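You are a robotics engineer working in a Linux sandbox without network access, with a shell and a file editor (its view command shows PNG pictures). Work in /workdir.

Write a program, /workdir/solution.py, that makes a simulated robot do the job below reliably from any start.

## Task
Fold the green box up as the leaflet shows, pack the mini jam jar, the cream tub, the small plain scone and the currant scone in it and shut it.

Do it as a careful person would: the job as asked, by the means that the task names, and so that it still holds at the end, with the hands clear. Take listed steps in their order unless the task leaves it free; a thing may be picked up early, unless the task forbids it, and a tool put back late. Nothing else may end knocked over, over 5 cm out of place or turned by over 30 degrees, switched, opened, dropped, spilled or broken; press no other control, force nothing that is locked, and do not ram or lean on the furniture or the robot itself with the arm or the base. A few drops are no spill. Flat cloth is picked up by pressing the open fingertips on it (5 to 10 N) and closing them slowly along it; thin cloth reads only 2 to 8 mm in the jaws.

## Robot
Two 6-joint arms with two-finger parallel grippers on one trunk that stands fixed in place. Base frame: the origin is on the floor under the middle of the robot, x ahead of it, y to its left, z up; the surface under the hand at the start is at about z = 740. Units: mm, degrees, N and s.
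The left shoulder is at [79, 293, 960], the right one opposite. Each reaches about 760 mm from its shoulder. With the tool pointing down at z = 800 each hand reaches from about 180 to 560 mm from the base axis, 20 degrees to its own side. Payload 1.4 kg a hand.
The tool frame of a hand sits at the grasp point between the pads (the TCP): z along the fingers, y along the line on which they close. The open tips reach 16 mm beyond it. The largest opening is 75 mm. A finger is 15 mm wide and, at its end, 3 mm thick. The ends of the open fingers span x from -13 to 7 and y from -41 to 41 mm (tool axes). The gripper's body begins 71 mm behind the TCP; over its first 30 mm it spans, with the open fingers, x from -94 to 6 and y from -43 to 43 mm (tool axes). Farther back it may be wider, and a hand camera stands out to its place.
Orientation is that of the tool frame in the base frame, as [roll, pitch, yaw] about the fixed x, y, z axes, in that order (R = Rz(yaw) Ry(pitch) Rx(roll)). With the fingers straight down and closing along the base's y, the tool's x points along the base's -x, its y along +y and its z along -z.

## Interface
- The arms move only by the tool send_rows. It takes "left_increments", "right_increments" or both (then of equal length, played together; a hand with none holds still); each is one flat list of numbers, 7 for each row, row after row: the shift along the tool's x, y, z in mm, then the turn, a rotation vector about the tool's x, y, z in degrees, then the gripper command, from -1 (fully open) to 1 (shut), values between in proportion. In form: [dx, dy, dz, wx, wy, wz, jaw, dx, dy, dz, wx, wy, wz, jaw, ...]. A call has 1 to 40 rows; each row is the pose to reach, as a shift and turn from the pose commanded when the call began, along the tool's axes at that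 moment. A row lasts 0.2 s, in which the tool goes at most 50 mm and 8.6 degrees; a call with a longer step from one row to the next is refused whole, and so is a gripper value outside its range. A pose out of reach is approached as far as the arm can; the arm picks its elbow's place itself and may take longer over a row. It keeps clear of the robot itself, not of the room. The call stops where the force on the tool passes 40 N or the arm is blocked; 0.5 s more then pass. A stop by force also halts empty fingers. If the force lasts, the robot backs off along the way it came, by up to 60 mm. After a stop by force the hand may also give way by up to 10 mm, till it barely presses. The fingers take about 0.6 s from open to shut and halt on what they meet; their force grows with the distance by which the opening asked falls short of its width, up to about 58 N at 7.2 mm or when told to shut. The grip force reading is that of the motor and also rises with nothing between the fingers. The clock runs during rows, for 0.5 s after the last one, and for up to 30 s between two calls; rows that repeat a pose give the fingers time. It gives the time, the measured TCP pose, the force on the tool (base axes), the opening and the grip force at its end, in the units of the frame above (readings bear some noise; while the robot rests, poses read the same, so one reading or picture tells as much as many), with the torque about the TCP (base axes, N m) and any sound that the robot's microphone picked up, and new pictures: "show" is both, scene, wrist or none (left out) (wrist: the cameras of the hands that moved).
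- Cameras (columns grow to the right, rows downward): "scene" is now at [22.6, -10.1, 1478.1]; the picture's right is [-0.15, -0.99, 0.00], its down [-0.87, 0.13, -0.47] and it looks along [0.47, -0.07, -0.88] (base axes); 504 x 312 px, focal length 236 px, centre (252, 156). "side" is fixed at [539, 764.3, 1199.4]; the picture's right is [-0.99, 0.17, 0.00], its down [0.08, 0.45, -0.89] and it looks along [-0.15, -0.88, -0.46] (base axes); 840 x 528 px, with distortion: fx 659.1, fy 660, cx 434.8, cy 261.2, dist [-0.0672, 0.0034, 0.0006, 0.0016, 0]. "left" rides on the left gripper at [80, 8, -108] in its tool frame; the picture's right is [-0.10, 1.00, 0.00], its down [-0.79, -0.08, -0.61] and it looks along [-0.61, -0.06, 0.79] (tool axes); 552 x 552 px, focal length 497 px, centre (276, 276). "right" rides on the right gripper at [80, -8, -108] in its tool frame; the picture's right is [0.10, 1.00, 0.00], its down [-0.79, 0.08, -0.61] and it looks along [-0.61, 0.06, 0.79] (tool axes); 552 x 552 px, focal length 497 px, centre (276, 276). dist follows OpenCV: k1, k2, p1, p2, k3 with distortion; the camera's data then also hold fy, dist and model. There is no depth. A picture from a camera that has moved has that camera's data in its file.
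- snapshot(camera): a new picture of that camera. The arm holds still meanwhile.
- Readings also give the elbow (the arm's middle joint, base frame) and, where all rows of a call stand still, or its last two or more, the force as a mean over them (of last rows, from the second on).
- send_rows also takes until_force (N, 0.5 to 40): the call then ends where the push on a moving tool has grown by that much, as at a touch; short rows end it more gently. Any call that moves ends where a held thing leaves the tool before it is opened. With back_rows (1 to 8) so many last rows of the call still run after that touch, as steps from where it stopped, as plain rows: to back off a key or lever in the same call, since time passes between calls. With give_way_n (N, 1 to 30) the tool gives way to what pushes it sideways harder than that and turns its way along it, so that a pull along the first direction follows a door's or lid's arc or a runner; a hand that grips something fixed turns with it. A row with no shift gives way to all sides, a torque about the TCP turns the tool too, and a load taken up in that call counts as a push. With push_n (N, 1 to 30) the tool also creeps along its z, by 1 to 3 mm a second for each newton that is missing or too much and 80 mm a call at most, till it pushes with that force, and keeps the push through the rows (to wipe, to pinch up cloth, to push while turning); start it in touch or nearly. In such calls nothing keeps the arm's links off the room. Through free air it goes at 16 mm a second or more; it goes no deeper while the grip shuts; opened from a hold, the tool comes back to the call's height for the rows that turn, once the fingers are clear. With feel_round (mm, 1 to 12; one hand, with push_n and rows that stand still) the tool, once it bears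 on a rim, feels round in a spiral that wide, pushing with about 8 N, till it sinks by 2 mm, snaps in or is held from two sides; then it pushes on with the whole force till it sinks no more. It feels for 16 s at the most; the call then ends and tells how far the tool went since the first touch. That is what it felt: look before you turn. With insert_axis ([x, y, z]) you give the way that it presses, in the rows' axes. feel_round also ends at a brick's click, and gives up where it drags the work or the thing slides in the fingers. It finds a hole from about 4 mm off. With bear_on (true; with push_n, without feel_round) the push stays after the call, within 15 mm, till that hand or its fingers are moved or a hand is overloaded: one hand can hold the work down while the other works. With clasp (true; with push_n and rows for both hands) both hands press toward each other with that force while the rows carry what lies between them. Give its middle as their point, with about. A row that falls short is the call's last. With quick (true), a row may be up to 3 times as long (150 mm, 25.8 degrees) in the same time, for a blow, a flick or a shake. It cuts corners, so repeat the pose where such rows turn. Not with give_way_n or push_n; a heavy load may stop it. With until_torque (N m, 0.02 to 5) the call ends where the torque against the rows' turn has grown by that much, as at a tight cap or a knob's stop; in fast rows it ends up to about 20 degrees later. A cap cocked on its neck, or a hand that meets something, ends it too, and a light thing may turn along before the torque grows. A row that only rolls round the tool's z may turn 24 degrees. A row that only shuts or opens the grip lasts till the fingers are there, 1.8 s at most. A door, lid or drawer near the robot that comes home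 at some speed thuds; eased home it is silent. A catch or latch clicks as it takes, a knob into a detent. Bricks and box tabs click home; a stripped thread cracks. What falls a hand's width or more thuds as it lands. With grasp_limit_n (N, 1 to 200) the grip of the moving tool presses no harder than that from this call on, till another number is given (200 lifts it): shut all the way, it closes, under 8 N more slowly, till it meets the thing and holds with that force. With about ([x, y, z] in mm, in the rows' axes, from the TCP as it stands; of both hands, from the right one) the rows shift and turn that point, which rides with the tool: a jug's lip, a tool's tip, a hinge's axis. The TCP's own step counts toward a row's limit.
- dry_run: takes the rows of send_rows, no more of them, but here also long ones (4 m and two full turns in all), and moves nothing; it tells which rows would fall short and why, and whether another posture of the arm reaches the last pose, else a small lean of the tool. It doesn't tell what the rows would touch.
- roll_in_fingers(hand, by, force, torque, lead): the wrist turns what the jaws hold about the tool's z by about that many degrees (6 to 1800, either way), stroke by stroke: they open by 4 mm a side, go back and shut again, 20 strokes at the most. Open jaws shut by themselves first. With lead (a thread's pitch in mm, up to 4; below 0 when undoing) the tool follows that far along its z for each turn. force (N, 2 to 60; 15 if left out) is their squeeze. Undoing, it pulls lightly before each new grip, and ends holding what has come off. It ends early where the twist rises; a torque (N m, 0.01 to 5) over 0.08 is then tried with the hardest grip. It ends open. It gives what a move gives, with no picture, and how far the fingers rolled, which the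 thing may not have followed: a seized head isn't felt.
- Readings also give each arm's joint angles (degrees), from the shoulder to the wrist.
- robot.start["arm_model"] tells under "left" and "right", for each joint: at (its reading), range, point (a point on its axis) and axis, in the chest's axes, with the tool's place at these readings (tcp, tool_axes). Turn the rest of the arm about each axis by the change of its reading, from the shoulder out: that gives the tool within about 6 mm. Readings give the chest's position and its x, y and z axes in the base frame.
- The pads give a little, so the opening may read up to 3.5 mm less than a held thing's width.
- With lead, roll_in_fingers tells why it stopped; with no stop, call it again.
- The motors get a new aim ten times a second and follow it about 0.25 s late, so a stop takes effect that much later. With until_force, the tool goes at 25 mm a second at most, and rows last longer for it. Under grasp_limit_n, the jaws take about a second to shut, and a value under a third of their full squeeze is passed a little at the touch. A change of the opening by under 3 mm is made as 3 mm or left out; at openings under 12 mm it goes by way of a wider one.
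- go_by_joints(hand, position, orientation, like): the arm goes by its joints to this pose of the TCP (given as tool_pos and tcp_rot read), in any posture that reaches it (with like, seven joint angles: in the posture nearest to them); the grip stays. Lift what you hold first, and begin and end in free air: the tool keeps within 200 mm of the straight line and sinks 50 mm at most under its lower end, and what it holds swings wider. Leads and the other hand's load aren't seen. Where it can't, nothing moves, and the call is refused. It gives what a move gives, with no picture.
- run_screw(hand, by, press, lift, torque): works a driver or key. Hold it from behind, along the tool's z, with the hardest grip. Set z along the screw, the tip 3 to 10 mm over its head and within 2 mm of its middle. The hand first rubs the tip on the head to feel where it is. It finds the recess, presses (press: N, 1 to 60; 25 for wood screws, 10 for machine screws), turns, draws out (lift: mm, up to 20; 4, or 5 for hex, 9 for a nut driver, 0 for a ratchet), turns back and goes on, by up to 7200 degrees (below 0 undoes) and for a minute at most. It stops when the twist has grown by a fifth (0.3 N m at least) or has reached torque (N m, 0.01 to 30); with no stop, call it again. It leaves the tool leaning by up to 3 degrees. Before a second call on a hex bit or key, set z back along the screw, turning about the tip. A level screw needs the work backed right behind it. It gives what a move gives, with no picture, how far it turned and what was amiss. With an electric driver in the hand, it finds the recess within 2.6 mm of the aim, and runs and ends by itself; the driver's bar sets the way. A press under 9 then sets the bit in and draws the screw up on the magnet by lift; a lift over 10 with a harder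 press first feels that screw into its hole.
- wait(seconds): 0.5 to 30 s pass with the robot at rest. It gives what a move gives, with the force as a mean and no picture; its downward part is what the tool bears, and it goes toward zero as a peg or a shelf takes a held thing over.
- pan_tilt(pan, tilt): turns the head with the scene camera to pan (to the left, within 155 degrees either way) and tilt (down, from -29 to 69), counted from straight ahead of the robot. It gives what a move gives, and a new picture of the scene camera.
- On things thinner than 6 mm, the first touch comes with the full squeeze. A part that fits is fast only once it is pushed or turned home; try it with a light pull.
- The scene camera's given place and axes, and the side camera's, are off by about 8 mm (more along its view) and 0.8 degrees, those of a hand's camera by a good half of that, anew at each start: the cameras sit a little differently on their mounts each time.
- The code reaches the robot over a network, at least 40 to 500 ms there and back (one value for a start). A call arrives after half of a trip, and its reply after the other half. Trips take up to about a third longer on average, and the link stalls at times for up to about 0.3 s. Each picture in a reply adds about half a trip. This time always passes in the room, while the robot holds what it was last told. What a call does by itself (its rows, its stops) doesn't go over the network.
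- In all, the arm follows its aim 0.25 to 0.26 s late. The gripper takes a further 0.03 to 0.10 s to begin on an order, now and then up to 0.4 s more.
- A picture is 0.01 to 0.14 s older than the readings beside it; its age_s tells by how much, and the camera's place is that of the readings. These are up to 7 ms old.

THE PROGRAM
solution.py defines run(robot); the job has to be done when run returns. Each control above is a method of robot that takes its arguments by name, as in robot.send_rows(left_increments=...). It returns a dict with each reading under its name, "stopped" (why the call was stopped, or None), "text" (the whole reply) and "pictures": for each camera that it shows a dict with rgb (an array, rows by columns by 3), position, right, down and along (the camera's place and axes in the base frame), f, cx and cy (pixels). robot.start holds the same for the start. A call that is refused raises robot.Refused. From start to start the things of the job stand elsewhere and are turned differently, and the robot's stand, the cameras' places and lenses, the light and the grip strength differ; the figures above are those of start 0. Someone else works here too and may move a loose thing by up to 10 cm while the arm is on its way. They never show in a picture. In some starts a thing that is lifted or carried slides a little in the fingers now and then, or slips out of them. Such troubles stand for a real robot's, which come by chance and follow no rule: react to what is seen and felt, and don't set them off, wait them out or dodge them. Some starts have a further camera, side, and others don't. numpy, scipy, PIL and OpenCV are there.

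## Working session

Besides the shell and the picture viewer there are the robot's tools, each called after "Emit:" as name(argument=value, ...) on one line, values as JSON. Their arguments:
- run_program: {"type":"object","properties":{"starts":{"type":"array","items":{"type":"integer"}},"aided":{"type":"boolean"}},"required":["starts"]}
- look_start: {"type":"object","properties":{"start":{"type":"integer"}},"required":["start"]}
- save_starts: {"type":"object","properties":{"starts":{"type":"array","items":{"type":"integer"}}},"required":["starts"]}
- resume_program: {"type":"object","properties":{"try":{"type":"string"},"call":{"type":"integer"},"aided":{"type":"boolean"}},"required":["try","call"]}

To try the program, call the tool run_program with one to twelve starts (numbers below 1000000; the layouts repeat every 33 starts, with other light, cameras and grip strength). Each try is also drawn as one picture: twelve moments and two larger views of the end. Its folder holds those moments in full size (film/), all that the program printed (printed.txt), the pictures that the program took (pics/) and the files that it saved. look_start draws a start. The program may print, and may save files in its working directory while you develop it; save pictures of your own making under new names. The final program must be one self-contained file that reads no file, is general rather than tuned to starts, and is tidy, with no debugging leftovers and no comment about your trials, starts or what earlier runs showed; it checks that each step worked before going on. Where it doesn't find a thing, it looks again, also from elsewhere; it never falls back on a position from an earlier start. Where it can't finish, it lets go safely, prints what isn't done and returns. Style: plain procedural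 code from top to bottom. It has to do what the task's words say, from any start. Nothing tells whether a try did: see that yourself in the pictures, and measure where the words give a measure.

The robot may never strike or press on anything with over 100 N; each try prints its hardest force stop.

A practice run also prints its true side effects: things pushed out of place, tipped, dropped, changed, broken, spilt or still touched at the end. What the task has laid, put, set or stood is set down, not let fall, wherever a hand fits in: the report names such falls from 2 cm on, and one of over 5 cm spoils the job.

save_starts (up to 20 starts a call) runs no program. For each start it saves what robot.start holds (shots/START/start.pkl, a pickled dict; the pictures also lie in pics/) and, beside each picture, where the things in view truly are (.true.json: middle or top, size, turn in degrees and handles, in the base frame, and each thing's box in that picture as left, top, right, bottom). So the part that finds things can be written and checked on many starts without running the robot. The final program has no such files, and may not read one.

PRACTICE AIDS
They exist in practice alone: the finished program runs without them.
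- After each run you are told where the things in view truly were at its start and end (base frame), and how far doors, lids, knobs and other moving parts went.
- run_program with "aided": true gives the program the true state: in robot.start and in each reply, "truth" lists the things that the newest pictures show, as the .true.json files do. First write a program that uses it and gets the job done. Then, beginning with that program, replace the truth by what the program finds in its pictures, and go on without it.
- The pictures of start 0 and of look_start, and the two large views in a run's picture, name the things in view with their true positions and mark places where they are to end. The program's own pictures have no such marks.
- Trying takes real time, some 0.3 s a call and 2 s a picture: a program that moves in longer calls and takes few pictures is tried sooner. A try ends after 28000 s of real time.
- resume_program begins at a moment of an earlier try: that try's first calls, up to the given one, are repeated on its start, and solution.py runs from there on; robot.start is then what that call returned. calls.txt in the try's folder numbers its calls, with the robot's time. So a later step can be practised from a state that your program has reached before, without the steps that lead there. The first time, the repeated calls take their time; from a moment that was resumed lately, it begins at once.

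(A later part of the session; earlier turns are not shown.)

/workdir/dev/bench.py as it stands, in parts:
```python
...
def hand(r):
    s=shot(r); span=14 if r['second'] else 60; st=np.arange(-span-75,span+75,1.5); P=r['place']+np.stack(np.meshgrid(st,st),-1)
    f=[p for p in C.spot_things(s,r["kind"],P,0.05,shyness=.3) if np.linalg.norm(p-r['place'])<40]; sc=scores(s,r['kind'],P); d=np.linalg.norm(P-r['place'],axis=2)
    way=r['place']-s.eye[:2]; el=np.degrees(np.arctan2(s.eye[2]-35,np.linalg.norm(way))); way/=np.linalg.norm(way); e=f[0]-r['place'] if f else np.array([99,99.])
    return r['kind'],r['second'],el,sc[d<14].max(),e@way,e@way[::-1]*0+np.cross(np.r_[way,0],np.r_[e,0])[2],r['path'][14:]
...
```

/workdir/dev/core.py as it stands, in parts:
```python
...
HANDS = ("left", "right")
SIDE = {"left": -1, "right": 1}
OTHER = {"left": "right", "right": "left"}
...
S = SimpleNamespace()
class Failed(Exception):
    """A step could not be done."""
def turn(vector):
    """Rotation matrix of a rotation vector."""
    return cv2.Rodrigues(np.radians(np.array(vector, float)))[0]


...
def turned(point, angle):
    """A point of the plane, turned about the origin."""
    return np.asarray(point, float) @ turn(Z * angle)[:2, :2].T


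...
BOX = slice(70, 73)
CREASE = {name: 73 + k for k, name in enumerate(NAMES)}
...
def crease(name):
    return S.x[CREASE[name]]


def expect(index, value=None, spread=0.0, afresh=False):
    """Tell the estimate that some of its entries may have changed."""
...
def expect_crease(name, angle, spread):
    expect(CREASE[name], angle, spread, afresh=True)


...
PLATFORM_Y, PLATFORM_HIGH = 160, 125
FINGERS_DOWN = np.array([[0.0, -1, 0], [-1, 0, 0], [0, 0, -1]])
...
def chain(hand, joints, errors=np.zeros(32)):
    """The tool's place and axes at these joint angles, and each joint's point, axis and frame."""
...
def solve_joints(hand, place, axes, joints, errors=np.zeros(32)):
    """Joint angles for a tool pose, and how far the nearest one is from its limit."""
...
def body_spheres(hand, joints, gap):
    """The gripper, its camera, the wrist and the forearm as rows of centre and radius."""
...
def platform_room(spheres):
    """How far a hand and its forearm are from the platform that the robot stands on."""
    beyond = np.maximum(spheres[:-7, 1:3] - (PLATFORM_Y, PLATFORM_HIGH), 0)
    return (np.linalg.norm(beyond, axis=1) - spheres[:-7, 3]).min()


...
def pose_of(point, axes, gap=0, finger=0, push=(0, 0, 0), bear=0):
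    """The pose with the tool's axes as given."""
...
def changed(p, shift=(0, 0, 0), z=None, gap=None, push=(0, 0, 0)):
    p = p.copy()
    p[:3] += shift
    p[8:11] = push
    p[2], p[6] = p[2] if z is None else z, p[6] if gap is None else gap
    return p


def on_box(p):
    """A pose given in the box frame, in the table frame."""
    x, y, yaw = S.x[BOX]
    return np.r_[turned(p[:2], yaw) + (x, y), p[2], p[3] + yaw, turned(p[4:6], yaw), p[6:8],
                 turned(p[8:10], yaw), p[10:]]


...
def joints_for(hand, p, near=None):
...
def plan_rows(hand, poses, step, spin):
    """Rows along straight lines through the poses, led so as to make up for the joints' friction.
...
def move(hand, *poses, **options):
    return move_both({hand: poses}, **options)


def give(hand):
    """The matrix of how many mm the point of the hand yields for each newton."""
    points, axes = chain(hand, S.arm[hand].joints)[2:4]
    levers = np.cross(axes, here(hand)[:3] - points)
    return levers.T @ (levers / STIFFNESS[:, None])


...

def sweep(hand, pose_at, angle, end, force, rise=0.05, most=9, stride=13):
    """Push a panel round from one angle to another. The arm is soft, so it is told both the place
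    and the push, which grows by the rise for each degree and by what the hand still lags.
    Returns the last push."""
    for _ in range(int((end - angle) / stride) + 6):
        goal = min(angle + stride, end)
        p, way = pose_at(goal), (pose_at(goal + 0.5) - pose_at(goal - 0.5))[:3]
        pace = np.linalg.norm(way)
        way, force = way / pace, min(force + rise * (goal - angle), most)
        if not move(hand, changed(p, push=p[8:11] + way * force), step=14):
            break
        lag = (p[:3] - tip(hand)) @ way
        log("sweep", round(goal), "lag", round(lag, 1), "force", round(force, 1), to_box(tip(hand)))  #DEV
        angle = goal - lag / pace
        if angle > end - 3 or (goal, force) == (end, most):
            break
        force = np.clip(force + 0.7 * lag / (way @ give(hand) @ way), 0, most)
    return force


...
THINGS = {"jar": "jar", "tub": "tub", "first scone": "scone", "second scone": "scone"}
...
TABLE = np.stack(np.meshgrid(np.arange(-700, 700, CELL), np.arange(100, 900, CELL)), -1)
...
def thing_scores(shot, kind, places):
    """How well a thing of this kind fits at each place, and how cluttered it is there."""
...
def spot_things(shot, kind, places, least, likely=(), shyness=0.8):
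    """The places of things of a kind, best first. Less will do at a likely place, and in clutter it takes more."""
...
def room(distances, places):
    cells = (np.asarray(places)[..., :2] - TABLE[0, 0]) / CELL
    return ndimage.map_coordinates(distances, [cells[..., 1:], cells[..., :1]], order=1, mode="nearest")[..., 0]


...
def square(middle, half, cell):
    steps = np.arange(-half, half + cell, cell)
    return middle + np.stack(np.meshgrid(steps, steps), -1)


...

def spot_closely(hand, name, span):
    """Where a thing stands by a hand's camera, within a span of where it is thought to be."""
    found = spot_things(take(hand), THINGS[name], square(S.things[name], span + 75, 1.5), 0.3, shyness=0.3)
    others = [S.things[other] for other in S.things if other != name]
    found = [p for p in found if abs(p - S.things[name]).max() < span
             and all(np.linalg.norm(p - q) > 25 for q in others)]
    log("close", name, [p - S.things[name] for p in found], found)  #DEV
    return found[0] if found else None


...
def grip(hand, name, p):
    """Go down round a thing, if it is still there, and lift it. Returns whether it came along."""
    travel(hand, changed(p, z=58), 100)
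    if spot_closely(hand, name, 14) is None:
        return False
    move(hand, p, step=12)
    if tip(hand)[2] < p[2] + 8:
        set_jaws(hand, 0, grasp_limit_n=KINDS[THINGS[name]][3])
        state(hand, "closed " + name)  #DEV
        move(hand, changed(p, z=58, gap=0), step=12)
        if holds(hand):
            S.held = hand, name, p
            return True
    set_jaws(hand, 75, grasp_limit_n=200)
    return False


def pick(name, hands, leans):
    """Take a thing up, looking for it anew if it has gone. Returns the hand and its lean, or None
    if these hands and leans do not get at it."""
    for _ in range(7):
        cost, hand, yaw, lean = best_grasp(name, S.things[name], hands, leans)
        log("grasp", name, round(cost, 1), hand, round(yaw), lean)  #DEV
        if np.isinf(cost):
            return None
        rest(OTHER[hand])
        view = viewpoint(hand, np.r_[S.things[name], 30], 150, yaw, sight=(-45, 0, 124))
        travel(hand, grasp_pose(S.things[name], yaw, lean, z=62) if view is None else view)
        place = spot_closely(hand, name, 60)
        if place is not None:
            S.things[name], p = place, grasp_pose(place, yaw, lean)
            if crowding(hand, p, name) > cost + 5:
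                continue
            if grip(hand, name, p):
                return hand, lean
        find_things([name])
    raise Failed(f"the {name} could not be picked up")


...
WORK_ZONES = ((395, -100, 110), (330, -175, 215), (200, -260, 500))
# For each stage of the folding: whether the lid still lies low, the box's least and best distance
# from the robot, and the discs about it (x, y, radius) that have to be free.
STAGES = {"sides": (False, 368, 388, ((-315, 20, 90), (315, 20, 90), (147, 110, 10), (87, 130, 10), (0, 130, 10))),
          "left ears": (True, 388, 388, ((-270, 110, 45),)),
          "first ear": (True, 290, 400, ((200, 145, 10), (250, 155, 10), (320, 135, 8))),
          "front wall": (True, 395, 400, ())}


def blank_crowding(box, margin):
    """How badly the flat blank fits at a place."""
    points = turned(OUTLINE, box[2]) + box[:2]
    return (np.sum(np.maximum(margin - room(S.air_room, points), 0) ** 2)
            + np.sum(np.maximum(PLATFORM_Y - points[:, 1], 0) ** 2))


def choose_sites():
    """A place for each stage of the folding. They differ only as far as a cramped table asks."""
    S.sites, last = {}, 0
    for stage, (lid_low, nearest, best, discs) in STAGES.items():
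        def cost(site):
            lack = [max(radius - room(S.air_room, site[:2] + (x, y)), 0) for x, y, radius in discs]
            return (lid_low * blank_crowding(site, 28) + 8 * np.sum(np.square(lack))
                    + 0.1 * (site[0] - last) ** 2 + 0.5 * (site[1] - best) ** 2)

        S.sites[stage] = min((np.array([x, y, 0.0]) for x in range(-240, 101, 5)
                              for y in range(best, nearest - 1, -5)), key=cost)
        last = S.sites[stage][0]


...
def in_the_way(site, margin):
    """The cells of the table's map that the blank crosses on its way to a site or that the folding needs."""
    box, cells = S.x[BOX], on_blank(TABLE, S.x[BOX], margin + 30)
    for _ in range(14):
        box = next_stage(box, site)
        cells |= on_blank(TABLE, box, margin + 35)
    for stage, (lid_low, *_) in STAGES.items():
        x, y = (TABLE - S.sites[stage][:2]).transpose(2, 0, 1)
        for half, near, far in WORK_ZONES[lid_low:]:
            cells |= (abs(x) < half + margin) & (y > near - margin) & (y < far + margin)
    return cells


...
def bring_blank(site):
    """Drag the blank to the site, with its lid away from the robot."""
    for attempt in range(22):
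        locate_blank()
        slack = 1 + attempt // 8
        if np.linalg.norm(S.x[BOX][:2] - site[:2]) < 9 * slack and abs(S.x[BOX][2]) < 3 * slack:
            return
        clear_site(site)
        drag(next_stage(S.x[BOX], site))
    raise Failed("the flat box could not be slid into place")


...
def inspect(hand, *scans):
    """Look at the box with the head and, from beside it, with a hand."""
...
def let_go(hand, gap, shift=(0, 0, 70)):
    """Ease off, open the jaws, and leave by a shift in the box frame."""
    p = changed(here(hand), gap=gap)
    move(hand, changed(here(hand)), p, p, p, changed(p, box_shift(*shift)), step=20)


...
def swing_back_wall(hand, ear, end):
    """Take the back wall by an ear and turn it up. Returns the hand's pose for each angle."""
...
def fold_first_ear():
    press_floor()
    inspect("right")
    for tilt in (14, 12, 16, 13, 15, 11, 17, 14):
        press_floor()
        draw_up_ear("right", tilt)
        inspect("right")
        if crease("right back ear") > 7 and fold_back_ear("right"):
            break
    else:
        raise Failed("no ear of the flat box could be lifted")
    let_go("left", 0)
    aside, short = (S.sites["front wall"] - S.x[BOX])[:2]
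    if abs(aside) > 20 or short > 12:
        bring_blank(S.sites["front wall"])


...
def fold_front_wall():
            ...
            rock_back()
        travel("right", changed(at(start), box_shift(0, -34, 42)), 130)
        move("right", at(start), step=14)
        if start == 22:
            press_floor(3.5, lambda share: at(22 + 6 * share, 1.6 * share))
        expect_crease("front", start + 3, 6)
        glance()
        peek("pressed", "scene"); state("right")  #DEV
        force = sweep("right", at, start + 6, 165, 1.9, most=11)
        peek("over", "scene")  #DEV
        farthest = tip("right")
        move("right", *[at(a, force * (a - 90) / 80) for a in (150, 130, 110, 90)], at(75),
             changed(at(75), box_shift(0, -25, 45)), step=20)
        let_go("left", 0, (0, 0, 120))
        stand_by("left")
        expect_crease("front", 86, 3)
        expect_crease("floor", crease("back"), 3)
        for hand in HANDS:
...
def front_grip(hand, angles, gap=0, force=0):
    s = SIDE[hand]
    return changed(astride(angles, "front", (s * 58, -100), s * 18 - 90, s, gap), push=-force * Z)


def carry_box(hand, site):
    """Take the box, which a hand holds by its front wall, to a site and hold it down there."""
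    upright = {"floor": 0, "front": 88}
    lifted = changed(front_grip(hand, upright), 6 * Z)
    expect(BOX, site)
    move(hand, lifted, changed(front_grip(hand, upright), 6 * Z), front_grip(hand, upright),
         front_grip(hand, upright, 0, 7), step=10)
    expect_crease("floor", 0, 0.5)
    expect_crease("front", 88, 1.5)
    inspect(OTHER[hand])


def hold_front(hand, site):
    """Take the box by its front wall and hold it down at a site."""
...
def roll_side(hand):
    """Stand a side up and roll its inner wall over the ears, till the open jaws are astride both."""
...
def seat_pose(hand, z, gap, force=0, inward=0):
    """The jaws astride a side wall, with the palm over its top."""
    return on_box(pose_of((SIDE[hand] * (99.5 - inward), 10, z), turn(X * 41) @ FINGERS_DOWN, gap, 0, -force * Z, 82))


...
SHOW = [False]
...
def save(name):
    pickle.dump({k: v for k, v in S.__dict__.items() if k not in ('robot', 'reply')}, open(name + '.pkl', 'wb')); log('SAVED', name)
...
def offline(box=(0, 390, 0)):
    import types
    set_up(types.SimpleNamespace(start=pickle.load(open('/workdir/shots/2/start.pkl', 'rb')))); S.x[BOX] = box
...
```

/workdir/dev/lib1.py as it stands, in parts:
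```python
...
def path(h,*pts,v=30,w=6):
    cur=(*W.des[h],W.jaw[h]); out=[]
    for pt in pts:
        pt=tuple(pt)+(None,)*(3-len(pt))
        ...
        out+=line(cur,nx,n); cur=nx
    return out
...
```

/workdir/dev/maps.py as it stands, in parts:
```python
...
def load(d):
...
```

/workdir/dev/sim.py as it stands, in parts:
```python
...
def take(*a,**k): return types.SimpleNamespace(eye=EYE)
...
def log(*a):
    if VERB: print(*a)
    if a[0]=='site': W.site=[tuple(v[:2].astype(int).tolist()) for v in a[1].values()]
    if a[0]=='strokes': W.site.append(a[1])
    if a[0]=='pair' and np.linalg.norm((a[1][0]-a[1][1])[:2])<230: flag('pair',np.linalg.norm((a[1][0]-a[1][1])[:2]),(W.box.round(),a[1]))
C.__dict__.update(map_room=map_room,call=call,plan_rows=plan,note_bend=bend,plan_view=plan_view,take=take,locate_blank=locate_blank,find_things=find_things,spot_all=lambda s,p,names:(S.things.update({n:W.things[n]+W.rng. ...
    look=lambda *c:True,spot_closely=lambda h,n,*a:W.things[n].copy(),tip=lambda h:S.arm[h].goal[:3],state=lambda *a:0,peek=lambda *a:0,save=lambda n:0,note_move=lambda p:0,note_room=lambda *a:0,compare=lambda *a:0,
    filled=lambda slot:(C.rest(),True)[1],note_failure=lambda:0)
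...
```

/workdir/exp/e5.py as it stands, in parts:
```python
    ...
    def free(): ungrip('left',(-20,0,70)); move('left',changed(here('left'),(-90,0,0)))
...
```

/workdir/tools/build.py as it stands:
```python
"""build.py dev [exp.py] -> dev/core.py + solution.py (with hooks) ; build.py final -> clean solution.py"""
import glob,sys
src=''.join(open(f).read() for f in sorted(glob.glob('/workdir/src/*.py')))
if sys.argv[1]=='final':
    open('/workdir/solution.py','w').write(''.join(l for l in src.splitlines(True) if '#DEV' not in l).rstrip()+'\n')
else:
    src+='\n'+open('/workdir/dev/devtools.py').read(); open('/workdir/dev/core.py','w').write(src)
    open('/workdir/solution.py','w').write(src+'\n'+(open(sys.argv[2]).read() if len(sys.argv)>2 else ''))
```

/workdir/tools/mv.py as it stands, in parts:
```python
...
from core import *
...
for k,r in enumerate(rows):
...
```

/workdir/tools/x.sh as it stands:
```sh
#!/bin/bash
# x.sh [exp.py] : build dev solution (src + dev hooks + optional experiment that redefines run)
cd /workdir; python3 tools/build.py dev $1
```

```bash
cd /workdir && python3 - <<'E'
import sys; sys.path.insert(0,'tools'); from sub import sub
# second look
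sub('f','''def spot_closely(hand, name, span):
    """Where a thing stands by a hand's camera, within a span of where it is thought to be."""
    found = spot_things(take(hand), THINGS[name], square(S.things[name], span + 75, 1.5), 0.3, shyness=0.3)
    others = [S.things[other] for other in S.things if other != name]
    found = [p for p in found if abs(p - S.things[name]).max() < span
             and all(np.linalg.norm(p - q) > 25 for q in others)]
    log("close", name, [p - S.things[name] for p in found], found)  #DEV
    return found[0] if found else None
''','''def spot_closely(hand, name):
    """Where a thing stands by a hand's camera, if that is near where it is thought to be."""
    found = spot_things(take(hand), THINGS[name], square(S.things[name], 135, 1.5), 0.3, shyness=0.3)
    others = [S.things[other] for other in S.things if other != name]
    found = [p for p in found if abs(p - S.things[name]).max() < 60
             and all(np.linalg.norm(p - q) > 25 for q in others)]
    log("close", name, [p - S.things[name] for p in found], found)  #DEV
    return found[0] if found else None


def still_there(hand, name):
    """Whether a hand's camera sees a thing just where it was."""
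    places = square(S.things[name], 105, 1.5)
    fit, away = thing_scores(take(hand), THINGS[name], places)[0], np.linalg.norm(places - S.things[name], axis=2)
    log("there", name, round(fit[away < 5].max(), 2), round(fit[away < 30].max(), 2))  #DEV
    return fit[away < 5].max() > 0.66 * max(fit[away < 30].max(), 0.45)
''')
sub('f','''    if spot_closely(hand, name, 14) is None:''','''    if not still_there(hand, name):''')
sub('f','''spot_closely(hand, name, 60)''','''spot_closely(hand, name)''')
# sites with a turn
sub('f','''# For each stage of the folding: whether the lid still lies low, the box's least and best distance
# from the robot, and the discs about it (x, y, radius) that have to be free.
STAGES = {"sides": (False, 368, 388, ((-315, 20, 90), (315, 20, 90), (147, 110, 10), (87, 130, 10), (0, 130, 10))),
          "left ears": (True, 388, 388, ((-270, 110, 45),)),
          "first ear": (True, 290, 400, ((200, 145, 10), (250, 155, 10), (320, 135, 8))),
          "front wall": (True, 395, 400, ())}
''','''# For each stage of the folding: whether the lid still lies low, the box's best and least distance
# from the robot, the turns that it may have, and the discs about it (x, y, radius) that have to be free.
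STAGES = {
    "sides": (False, 388, 378, [0], ((-315, 20, 90), (315, 20, 90), (147, 110, 10), (87, 130, 10), (0, 130, 10))),
    "left ears": (True, 388, 388, [0], ((-270, 110, 45),)),
    "first ear": (True, 400, 320, [0, -10, -20], ((200, 145, 10), (250, 155, 10), (320, 135, 8))),
    "front wall": (True, 400, 395, [0], ()),
}
''')
sub('f','''    for stage, (lid_low, nearest, best, discs) in STAGES.items():
        def cost(site):
            lack = [max(radius - room(S.air_room, site[:2] + (x, y)), 0) for x, y, radius in discs]
            return (lid_low * blank_crowding(site, 28) + 8 * np.sum(np.square(lack))
                    + 0.1 * (site[0] - last) ** 2 + 0.5 * (site[1] - best) ** 2)

        S.sites[stage] = min((np.array([x, y, 0.0]) for x in range(-240, 101, 5)
                              for y in range(best, nearest - 1, -5)), key=cost)
''','''    for stage, (lid_low, best, nearest, turns, discs) in STAGES.items():
        def cost(site):
            lack = [max(radius - room(S.air_room, site[:2] + turned(spot, site[2])), 0) for *spot, radius in discs]
            return (lid_low * blank_crowding(site, 28) + 8 * np.sum(np.square(lack))
                    + 0.1 * (site[0] - last) ** 2 + 0.5 * (site[1] - best) ** 2 + 60 * abs(site[2]))

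        S.sites[stage] = min((np.array([x, y, yaw], float) for x in range(-240, 101, 5)
                              for y in range(best, nearest - 1, -5) for yaw in turns), key=cost)
''')
sub('f','''        x, y = (TABLE - S.sites[stage][:2]).transpose(2, 0, 1)''','''        x, y = turned(TABLE - S.sites[stage][:2], -S.sites[stage][2]).transpose(2, 0, 1)''')
sub('f','''and abs(S.x[BOX][2]) < 3 * slack:''','''and abs(S.x[BOX][2] - site[2]) < 3 * slack:''')
sub('g','''    aside, short = (S.sites["front wall"] - S.x[BOX])[:2]
    if abs(aside) > 20 or short > 12:''','''    aside, short, askew = S.sites["front wall"] - S.x[BOX]
    if abs(aside) > 20 or short > 12 or abs(askew) > 7:''')
# sweep
sub('c','''    Returns the last push."""''','''    Returns the angle reached and the last push."""''')
sub('c','''        force = np.clip(force + 0.7 * lag / (way @ give(hand) @ way), 0, most)
    return force''','''        force = np.clip(force + 0.7 * lag / (way @ give(hand) @ way), 0, most)
    return angle, force''')
sub('c','''def sweep(hand, pose_at, angle, end, force, rise=0.05, most=9, stride=13):''','''def sweep(hand, pose_at, angle, end, force, most, rise=0.05, stride=13):''')
sub('g','''        force = sweep("right", at, start + 6, 165, 1.9, most=11)
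''','''        angle, force = sweep("right", at, start + 6, 165, 1.9, 11)
        if 135 < angle < 156:
            angle, force = sweep("right", at, angle, 163, force, 17)
''')
sub('g','''    """Take the box, which a hand holds by its front wall, to a site and hold it down there."""
    upright = {"floor": 0, "front": 88}
    lifted = changed(front_grip(hand, upright), 6 * Z)
    expect(BOX, site)
    move(hand, lifted, changed(front_grip(hand, upright), 6 * Z), front_grip(hand, upright),
         front_grip(hand, upright, 0, 7), step=10)
    expect_crease("floor", 0, 0.5)
    expect_crease("front", 88, 1.5)
    inspect(OTHER[hand])
''','''    """Take the box, which a hand holds by its front wall, to a site and hold it down there. A long way
    leads round by the front, to keep the lid off what stands behind."""
    upright = {"floor": 0, "front": 88}
    way = [changed(front_grip(hand, upright), 6 * Z)]
    expect(BOX, site)
    way.append(changed(front_grip(hand, upright), 6 * Z))
    if abs(way[1][0] - way[0][0]) > 40:
        way[1:1] = [changed(p, -45 * Y) for p in way]
    move(hand, *way, front_grip(hand, upright), front_grip(hand, upright, 0, 7), step=10)
    expect_crease("floor", 0, 0.5)
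    expect_crease("front", 88, 1.5)
    expect(CREASE["back"], None, 4)
    inspect(OTHER[hand])
''')
s=open('dev/sim.py').read()
s=s.replace("spot_closely=lambda h,n,*a:W.things[n].copy(),","spot_closely=lambda h,n,*a:W.things[n].copy(),still_there=lambda *a:True,")
s=s.replace("W.site=[tuple(v[:2].astype(int).tolist())","W.site=[tuple(v.astype(int).tolist())")
open('dev/sim.py','w').write(s)
E
grep -n "sweep(" src/*.py; tools/x.sh && timeout 550 python3 dev/sim.py all 29 21 17 4 2>&1 | grep -v sweep | cut -c1-220
```

```text
src/c_move.py:221:def sweep(hand, pose_at, angle, end, force, most, rise=0.05, stride=13):
src/g_fold.py:291:        angle, force = sweep("right", at, start + 6, 165, 1.9, 11)
src/g_fold.py:293:            angle, force = sweep("right", at, angle, 163, force, 17)
21 site [(75, 388, 0), (75, 388, 0), (45, 400, -10), (45, 400, 0), [27, 59]] drags 4 parks 3 rows 3083 calls 325 
    leaflet fold_first_ear/draw_up_ear 1 [217, 472, 1, -8, 14, -2]
    leaflet fold_first_ear/fold_back_ear -1 [204, 485, 3, -8, 48, -17]
    arms fold_left/fold_front_ear 9 [16, 336, 43, -15, -12, -8]
    bend fold_wings/leave_tuck -4 ('right', [195, 466, 256, 88, 60, 2])
29 site [(-85, 378, 0), (-170, 388, 0), (-240, 400, -20), (-240, 395, 0), [59, 27]] drags 6 parks 5 rows 3680 calls 367 
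    blank-leaflet bring_blank/drag -30 [-205, 465, 38]
    leaflet drag/drag -6 [-92, 493, 3, 0, 20, -25]
    bend fold_first_ear/draw_up_ear -5 ('right', [-73, 436, 42, -18, -18, -19])
    leaflet fold_first_ear/fold_back_ear 1 [-66, 445, 3, -18, 44, -25]
    bend fold_first_ear/fold_back_ear -4 ('right', [-149, 473, 10, 2, 14, -15])
    bend fold_left/hold_front -9 ('right', [-171, 360, 113, 88, 18, 10])
    bend hold_front/set_jaws -8 ('right', [-182, 354, 81, 88, 18, 10])
    bend hold_front/carry_box -6 ('right', [-182, 350, 74, 89, 18, 7])
    box-leaflet hold_front/carry_box -36 [-85, 378, 0]
    box-leaflet stand_by/travel -36 [-85, 378, 0]
    box-leaflet fold_left/carry_box -36 [-85, 378, 0]
    box-leaflet fold_left/raise_side -36 [-85, 378, 0]
    box-leaflet raise_side/travel -36 [-85, 378, 0]
    box-leaflet fold_left/let_go -36 [-85, 378, 0]
    box-leaflet hold_front/travel -36 [-85, 378, 0]
    box-leaflet fold_right/hold_front -36 [-85, 378, 0]
    box-leaflet hold_front/set_jaws -36 [-85, 378, 0]
    box-leaflet fold_front_ear/travel -36 [-85, 378, 0]
    arms fold_right/fold_front_ear 8 [-26, 326, 43, 15, 12, -8]
    box-leaflet fold_right/fold_front_ear -36 [-85, 378, 0]
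    box-leaflet fold_right/raise_side -36 [-85, 378, 0]
    box-leaflet swing_back_wall/travel -36 [-85, 378, 0]
    box-leaflet lock_sides/swing_back_wall -36 [-85, 378, 0]
    box-leaflet swing_back_wall/set_jaws -36 [-85, 378, 0]
    box-leaflet fold_box/lock_sides -36 [-85, 378, 0]
    wall pick/travel -6 ('wall', [437, 299, 150, -51, 0, 0])
    wall grip/travel -6 ('wall', [437, 299, 150, -51, 0, 0])
17 site [(0, 388, 0), (-75, 388, 0), (-80, 400, 0), (-80, 400, 0), [39, 45]] drags 3 parks 4 rows 3102 calls 333 
4 site [(0, 388, 0), (-50, 388, 0), (-60, 390, 0), (-75, 395, 0), [39, 50]] drags 2 parks 4 rows 3011 calls 327 
```

```bash
cd /workdir && python3 - <<'E'
import sys; sys.path.insert(0,'tools'); from sub import sub
sub('f','((200, 145, 10), (250, 155, 10), (320, 135, 8))','((200, 145, 20), (250, 155, 20), (320, 135, 15))')
E
tools/x.sh; cat > dev/t_sites.py <<'E'
import sys,pickle; sys.path.insert(0,'/workdir/dev')
from core import *
offline(); M=pickle.load(open('/workdir/dev/maps.pkl','rb'))
import time
for k,m in M.items():
    S.__dict__.update(m); t=time.time(); choose_sites(); print(k,[tuple(v.astype(int).tolist()) for v in S.sites.values()],round(time.time()-t,1))
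E
python3 dev/t_sites.py
```

```text
0 [(30, 388, 0), (25, 388, 0), (25, 395, 0), (25, 400, 0)] 0.4
1 [(0, 388, 0), (-80, 388, 0), (-90, 400, 0), (-90, 400, 0)] 0.4
3 [(0, 388, 0), (-70, 388, 0), (-70, 400, 0), (-70, 400, 0)] 0.4
4 [(0, 388, 0), (-50, 388, 0), (-60, 390, 0), (-75, 395, 0)] 0.3
5 [(35, 388, 0), (35, 388, 0), (35, 400, 0), (35, 400, 0)] 0.4
6 [(0, 388, 0), (-45, 388, 0), (-50, 400, 0), (-50, 400, 0)] 0.4
7 [(0, 388, 0), (0, 388, 0), (0, 400, 0), (0, 400, 0)] 0.4
8 [(0, 388, 0), (0, 388, 0), (-10, 395, 0), (-20, 400, 0)] 0.3
9 [(40, 388, 0), (40, 388, 0), (40, 400, 0), (40, 400, 0)] 0.3
10 [(0, 388, 0), (-25, 388, 0), (-35, 400, 0), (-40, 400, 0)] 0.3
11 [(40, 388, 0), (40, 388, 0), (40, 400, 0), (40, 400, 0)] 0.3
12 [(35, 388, 0), (-15, 388, 0), (-15, 400, 0), (-15, 400, 0)] 0.3
13 [(0, 388, 0), (-30, 388, 0), (-50, 395, 0), (-60, 400, 0)] 0.3
14 [(35, 388, 0), (35, 388, 0), (35, 400, 0), (35, 400, 0)] 0.4
15 [(0, 388, 0), (0, 388, 0), (0, 400, 0), (0, 400, 0)] 0.4
16 [(75, 388, 0), (75, 388, 0), (75, 400, 0), (75, 400, 0)] 0.4
17 [(0, 388, 0), (-75, 388, 0), (-80, 400, 0), (-80, 400, 0)] 0.4
18 [(0, 388, 0), (-95, 388, 0), (-105, 400, 0), (-105, 400, 0)] 0.4
19 [(0, 388, 0), (0, 388, 0), (0, 400, 0), (0, 400, 0)] 0.4
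20 [(0, 388, 0), (-60, 388, 0), (-65, 400, 0), (-65, 400, 0)] 0.4
21 [(75, 388, 0), (75, 388, 0), (45, 395, -10), (45, 400, 0)] 0.4
22 [(0, 388, 0), (0, 388, 0), (0, 400, 0), (0, 400, 0)] 0.4
23 [(0, 388, 0), (-5, 388, 0), (-5, 385, 0), (-40, 395, 0)] 0.4
24 [(40, 383, 0), (40, 388, 0), (40, 400, 0), (40, 400, 0)] 0.4
25 [(0, 388, 0), (-25, 388, 0), (-30, 400, 0), (-30, 400, 0)] 0.4
26 [(0, 388, 0), (0, 388, 0), (-5, 400, 0), (-5, 400, 0)] 0.4
27 [(0, 388, 0), (0, 388, 0), (0, 400, 0), (0, 400, 0)] 0.4
28 [(0, 388, 0), (0, 388, 0), (0, 400, 0), (0, 400, 0)] 0.4
29 [(-85, 378, 0), (-170, 388, 0), (-240, 385, -20), (-240, 395, 0)] 0.4
30 [(0, 388, 0), (0, 388, 0), (-5, 400, 0), (-5, 400, 0)] 0.4
31 [(5, 388, 0), (5, 388, 0), (5, 400, 0), (5, 400, 0)] 0.4
32 [(0, 388, 0), (-45, 388, 0), (-50, 400, 0), (-50, 400, 0)] 0.4
```

```bash
cd /workdir && python3 - <<'E'
import sys; sys.path.insert(0,'tools'); from sub import sub
sub('g','''    expect(CREASE["back"], None, 4)
    inspect(OTHER[hand])''','''    inspect(OTHER[hand], ("back", 5, 65))''')
E
tools/x.sh; cat > dev/t_seat.py <<'E'
import sys,pickle,glob; sys.path.insert(0,'/workdir/dev')
from core import *
import core
offline(); SHOW[0]=False; core.note_room=lambda *a:0
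for f in sorted(glob.glob('/workdir/runs/099*/up.pkl')+glob.glob('/workdir/runs/100*/up.pkl')):
    S.__dict__.update(pickle.load(open(f,'rb'))); out=[]
    for h in HANDS:
        for F in (12,17,24):
            p=seat_pose(h,14,0,F); a=S.arm[h]; a.goal=seat_pose(h,17,0); a.joints=joints_for(h,a.goal)[0]; a.command=chain(h,a.joints)[:2]
            r=plan_rows(h,[p],8,6)[-1]; q=solve_joints(h,*r[0],r[2])[0]; x=S.x.copy(); S.x[:64]=0; sp=body_spheres(h,q,0); S.x=x
            out.append(round(platform_room(sp)))
    k=np.argmin(np.linalg.norm(np.maximum(sp[:-7,1:3]-(160,125),0),axis=1)-sp[:-7,3])
    print(f[14:-7],S.x[BOX].round(),out,sp[k].round())
E
python3 dev/t_seat.py
```

```text
099_start396 [ 15. 385.   0.] [38, 26, 10, 37, 25, 8] [155. 192.  36.  24.]
099_start400 [ -8. 384.   0.] [33, 21, 4, 33, 21, 5] [146. 189.  36.  24.]
099_start408 [ 15. 385.   0.] [35, 23, 7, 32, 20, 4] [156. 188.  36.  24.]
099_start413 [ -7. 383.  -0.] [31, 19, 3, 28, 17, 1] [141. 185.  35.  24.]
099_start417 [ 64. 387.   0.] [40, 29, 13, 35, 22, 4] [195. 188.  40.  24.]
100_start339 [ 25. 390.   0.] [37, 25, 9, 39, 26, 9] [167. 193.  38.  24.]
100_start353 [ -8. 385.   1.] [34, 22, 6, 37, 25, 9] [140. 193.  32.  24.]
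100_start378 [ -5. 385.   0.] [32, 20, 3, 36, 24, 7] [139. 191.  34.  24.]
100_start425 [-93. 364.   1.] [0, -12, -24, 12, 2, -11] [ 62. 173.  24.  24.]
100_start77 [ 30. 383.   0.] [32, 20, 5, 31, 19, 2] [184. 186.  43.  24.]
100_start999 [ 49. 386.   1.] [37, 25, 10, 34, 21, 4] [190. 188.  41.  24.]
```

```bash
cd /workdir && for d in runs/099_* runs/100_*; do echo -n "$(basename $d): "; grep -E "^#[0-9]+ (pinched|12|17|21|24) [lr] tip" $d/log.txt | awk '{printf "%s%s ", $2, $3}'; echo; done; python3 - <<'E'
import sys; sys.path.insert(0,'/workdir/tools'); from sub import sub
sub('g','''    """The jaws astride a side wall, with the palm over its top."""
    return on_box(pose_of((SIDE[hand] * (99.5 - inward), 10, z), turn(X * 41) @ FINGERS_DOWN, gap, 0, -force * Z, 82))''','''    """The jaws astride a side wall, with the palm over its top and the camera clear of the platform."""
    point = SIDE[hand] * (99.5 - inward), np.clip(PLATFORM_Y + 236 - S.x[BOX][1], 10, 24), z
    return on_box(pose_of(point, turn(X * 41) @ FINGERS_DOWN, gap, 0, -force * Z, 82))''')
E
tools/x.sh; grep -B3 -A6 "STOP" runs/100_start339/log.txt | cut -c1-220
```

```text
099_start396: pinchedl 12l pinchedr 12r 
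099_start400: pinchedl 12l pinchedr 12r 
099_start408: pinchedl 12l pinchedr 12r 
099_start413: pinchedl 12l pinchedr 12r 
099_start417: pinchedl 12l pinchedr 12r 
099_start425: 
100_start339: pinchedl 12l pinchedr 12r 
100_start353: pinchedl 12l pinchedr 12r 
100_start378: pinchedl 12l pinchedr 12r 
100_start425: pinchedl 12l 17l 21l 24l pinchedl 12l 17l 21l 24l pinchedl 12l 17l 21l 24l 
100_start77: pinchedl 12l pinchedr 12r 
100_start999: pinchedl 12l pinchedr 12r 
#252 SAVED fold_right
#255 ear r tip [98.7 77.  52.8] err [-0.9  1.7  1.3] F [ 1.1 -5.2  0.1] gap 1.9 
#257 EXTRA {'stopped in row 3 (right hand)': 'the arm was blocked; the commanded pose is now the measured one'}
#257 STOP fold_box/lock_sides stopped in row 3 (right hand): the arm was blocked; the commanded pose is now the measured one []
#259 EXTRA {'stopped in row 9 (right hand)': 'the arm was blocked; the commanded pose is now the measured one'}
#259 STOP fold_box/lock_sides stopped in row 9 (right hand): the arm was blocked; the commanded pose is now the measured one []
#265 aligned [1.5 7.5 0.5] []
#265 CMP  [ 25.2 389.8   0.2] d[-0.8 -5.2  0.2] Fr=88 Ba=89 lOu=42? lFrEa=95? lBaEa=91? rOu=42/41 rFrEa=94/92 rBaEa=88/90
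#265 SAVED up
#277 pinched l tip [-95.8  16.1  24.6] err [3.7 6.1 7.6] F [1.6 0.9 1.8] gap 9.1 
#278 EXTRA {'heard': 'click, click'}
#278 TEXT heard: click, click
```

```bash
cd /workdir && for d in 100_start339 100_start353 100_start77 100_start999 099_start396 099_start417; do echo $d; python3 tools/mv.py $d up 0 1000 | grep -B2 -E " r .*\[ *-?0\. +-?0\. +-15\. *\]" | cut -c1-200; done; grep -h "STOP" runs/09[3-9]*/log.txt runs/100*/log.txt | cut -d' ' -f3- | cut -c1-110 | sed 's/row [0-9]*//' | sort | uniq -c | sort -rn | head -20
```

```text
100_start339
100_start353
227 r [100.  76.  51.] [ 1. -0.  2.  0.  0.] [0. 0. 0.] err [-0.2  0.7  1.4] F [ 2.2 -6.3  1.1] [24. 65. 45. 74. 91. 25.]
228 r [100.  29.  42.] [  1.   1. -53.   0.   0.] [ 0.   0.  -4.5] err [ 0.5 -0.9 -1.7] F [0.2 1.4 6.1] [ 40.  27. 136. -26. 122.  28.]
229 r [100.  29.  42.] [  1.   1. -53.   0.   0.] [  0.   0. -15.] err [ 1.5 -3.3 -3.9] F [ 1.7 -0.5 16.2] [ 40.  27. 136. -26. 121.  28.]
100_start77
217 r [100.  78.  51.] [ 1. -0.  2.  0.  0.] [0. 0. 0.] err [-0.3  0.5  0.8] F [-0.3 -2.1  0.9] [19. 62. 52. 72. 87. 15.]
218 r [101.  29.  42.] [  1.   1. -55.   0.   0.] [ 0.   0.  -4.5] err [-0.1 -1.5 -0.8] F [-1.   3.9  4. ] [ 34.  25. 143. -34. 115.  17.]
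219 r [101.  29.  42.] [  1.   1. -55.   0.   0.] [  0.   0. -15.] err [ 2.9 -5.4 -4.5] F [ 0.8 -1.1 16.1] [ 34.  25. 144. -34. 115.  17.]
100_start999
216 r [101.  75.  51.] [ 0. -0.  2.  0.  0.] [0. 0. 0.] err [-0.8  2.1  0.7] F [ 1.  -4.5 -0.3] [17. 57. 60. 65. 88. 15.]
217 r [101.  28.  42.] [  0.   0. -53.   0.   0.] [ 0.   0.  -4.5] err [-0.3  0.6 -0.9] F [-0.8  1.7  5.5] [ 30.  22. 145. -36. 112.  18.]
218 r [101.  28.  42.] [  0.   0. -53.   0.   0.] [  0.   0. -15.] err [ 0.1 -2.3 -4.1] F [ 0.4  0.5 13.8] [ 31.  23. 145. -35. 112.  18.]
099_start396
205 r [101.  78.  50.] [ 0. -0.  2.  0.  0.] [0. 0. 0.] err [-0.7  0.3  2.9] F [ 0.5 -4.4  0.8] [21. 57. 59. 62. 88. 20.]
206 r [101.  29.  42.] [  0.   0. -56.   0.   0.] [ 0.   0.  -4.5] err [ 0.4 -3.4 -0.9] F [ 0.2 -1.2  7.8] [ 38.  24. 145. -41. 120.  24.]
207 r [101.  29.  42.] [  0.   0. -56.   0.   0.] [  0.   0. -15.] err [-0.9 -6.8 -5. ] F [ 0.  -3.  15.8] [ 38.  24. 146. -41. 120.  24.]
099_start417
201 r [100.  77.  51.] [ 0. -0.  2.  0.  0.] [0. 0. 0.] err [-0.4  2.1  2.1] F [-0.4 -2.4  0.5] [15. 56. 62. 63. 89. 17.]
202 r [100.  29.  42.] [  0.   0. -55.   0.   0.] [ 0.   0.  -4.5] err [ 1.2 -1.5  1.1] F [ 0.5 -6.2 12.1] [ 29.  22. 149. -43. 114.  20.]
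203 r [100.  29.  42.] [  0.   0. -55.   0.   0.] [  0.   0. -15.] err [ 1.2 -4.1 -2. ] F [ 0.4 -4.8 20.4] [ 29.  22. 150. -43. 114.  20.]
      8 fold_front_wall/press_floor stopped in  (left hand): the force on the tool passed its limit at 40 N (the 
      5 fold_front_wall/sweep stopped in  (left hand): the force on the tool passed its limit at 40 N (the readin
      4 lock_sides/seat_side None ["left hand out of reach, approached as far as the arm can:  (row 1: the arm wo
      2 fold_front_wall/let_go stopped in  (left hand): the force on the tool passed its limit at 40 N (the read
      2 fold_box/lock_sides stopped in  (right hand): the arm was blocked; the commanded pose is now the measured
      1 press_floor/travel stopped in  (left hand): the force on the tool passed its limit at 40 N (the readings
      1 pack_next/pick stopped in  (right hand): the held thing left the tool; the commanded pose is now the meas
      1 pack_next/pick stopped in  (left hand): the held thing left the tool; the commanded pose is now the measu
      1 lock_sides/seat_side None ["left hand out of reach, approached as far as the arm can:  (row 2: the arm wo
      1 lift_lid/travel None ["right hand out of reach, approached as far as the arm can:  (row 15: the arm woul
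      1 fold_left/raise_side stopped in  (left hand): the force on the tool passed its limit at 40 N (the reading
      1 fold_front_wall/let_go stopped in  (left hand): the force on the tool passed its limit at 40 N (the readi
      1 enter_tuck/steer stopped in  (right hand): the held thing left the tool; the commanded pose is now the me
      1 close_lid/press_lid stopped in  (right hand): the arm was blocked (hand on something outside); the comman
      1 <genexpr>/fold_back_ear stopped in  (left hand): the force on the tool passed its limit at 40 N (the read
```

```bash
cd /workdir && python3 - <<'E'
import sys; sys.path.insert(0,'/workdir/tools'); from sub import sub
sub('g','''def lock_sides():
    at = swing_back_wall("right", "right", 89)
    move("right", at(89, 0, 15), step=10)
    expect_crease("back", 87, 2)
    let_go("left", 40, (-20, 0, 90))
    inspect("left")
    save("up")  #DEV
    roll_side("left")
''','''def stand_back_wall():
    """Turn the back wall upright and hold the box down by it, which frees the left hand."""
    for _ in range(3):
        at = swing_back_wall("right", "right", 89)
        if not move("right", at(89, 0, 15), step=10, again=False):
            move("right", at(89, 0, 11), step=10)
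        expect_crease("back", 87, 3)
        let_go("left", 40, (-20, 0, 90))
        inspect("left")
        if crease("back") > 85:
            return
        move("right", at(89, 0, 4.5), at(52, 0, 3), step=10, spin=5)
        let_go("right", 36, (0, -20, 70))
        expect_crease("back", 42, 4)
        inspect("right", ("floor", 0, 45), ("back", 20, 65))
        hold_front("left", S.sites["sides"])
    raise Failed("the back wall does not come upright")


def lock_sides():
    roll_side("left")
''')
sub('g','''fold_left, fold_right, lock_sides):''','''fold_left, fold_right, stand_back_wall,
                 lock_sides):''')
E
tools/x.sh; cat tools/events.py; cat tools/build.py
```

```text
import sys,glob,re,numpy as np
for pat in sys.argv[1:]:
  for f in sorted(glob.glob(f'/workdir/runs/{pat}_*/log.txt')):
    out=[]
    for l in open(f):
        n=l.split()[0] if l.split() else ''
        if ' aligned ' in l:
            v=np.array(re.search(r'\[([^\]]*)\]',l)[1].split(),float)
            if np.hypot(*v[:2])>22 or abs(v[2])>7: out.append(f'{n} box{v.round().tolist()}')
        if ' close ' in l:
            m=re.search(r'close (.*?) \[(?:array\(\[([^\]]*)\]\))?',l)
            if not m[2]: out.append(f'{n} gone {m[1]}')
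            elif np.linalg.norm(np.array(m[2].split(','),float))>14: out.append(f'{n} off {m[1]} {m[2]}')
        if ' STOP ' in l: out.append(f'{n} STOP {l.split()[2]} '+('slip' if 'left the tool' in l else 'force' if '40 N' in l else 'blocked' if 'blocked' in l else 'short'))
        if 'FAILED' in l: out.append(l.strip()[:120])
        if ' filled ' in l and float(l.split()[-1])<.8: out.append(l.strip()[:18])
    print(f.split('/')[-2],'; '.join(out))
"""build.py dev [exp.py] -> dev/core.py + solution.py (with hooks) ; build.py final -> clean solution.py"""
import glob,sys
src=''.join(open(f).read() for f in sorted(glob.glob('/workdir/src/*.py')))
if sys.argv[1]=='final':
    open('/workdir/solution.py','w').write(''.join(l for l in src.splitlines(True) if '#DEV' not in l).rstrip()+'\n')
else:
    src+='\n'+open('/workdir/dev/devtools.py').read(); open('/workdir/dev/core.py','w').write(src)
    open('/workdir/solution.py','w').write(src+'\n'+(open(sys.argv[2]).read() if len(sys.argv)>2 else ''))
```

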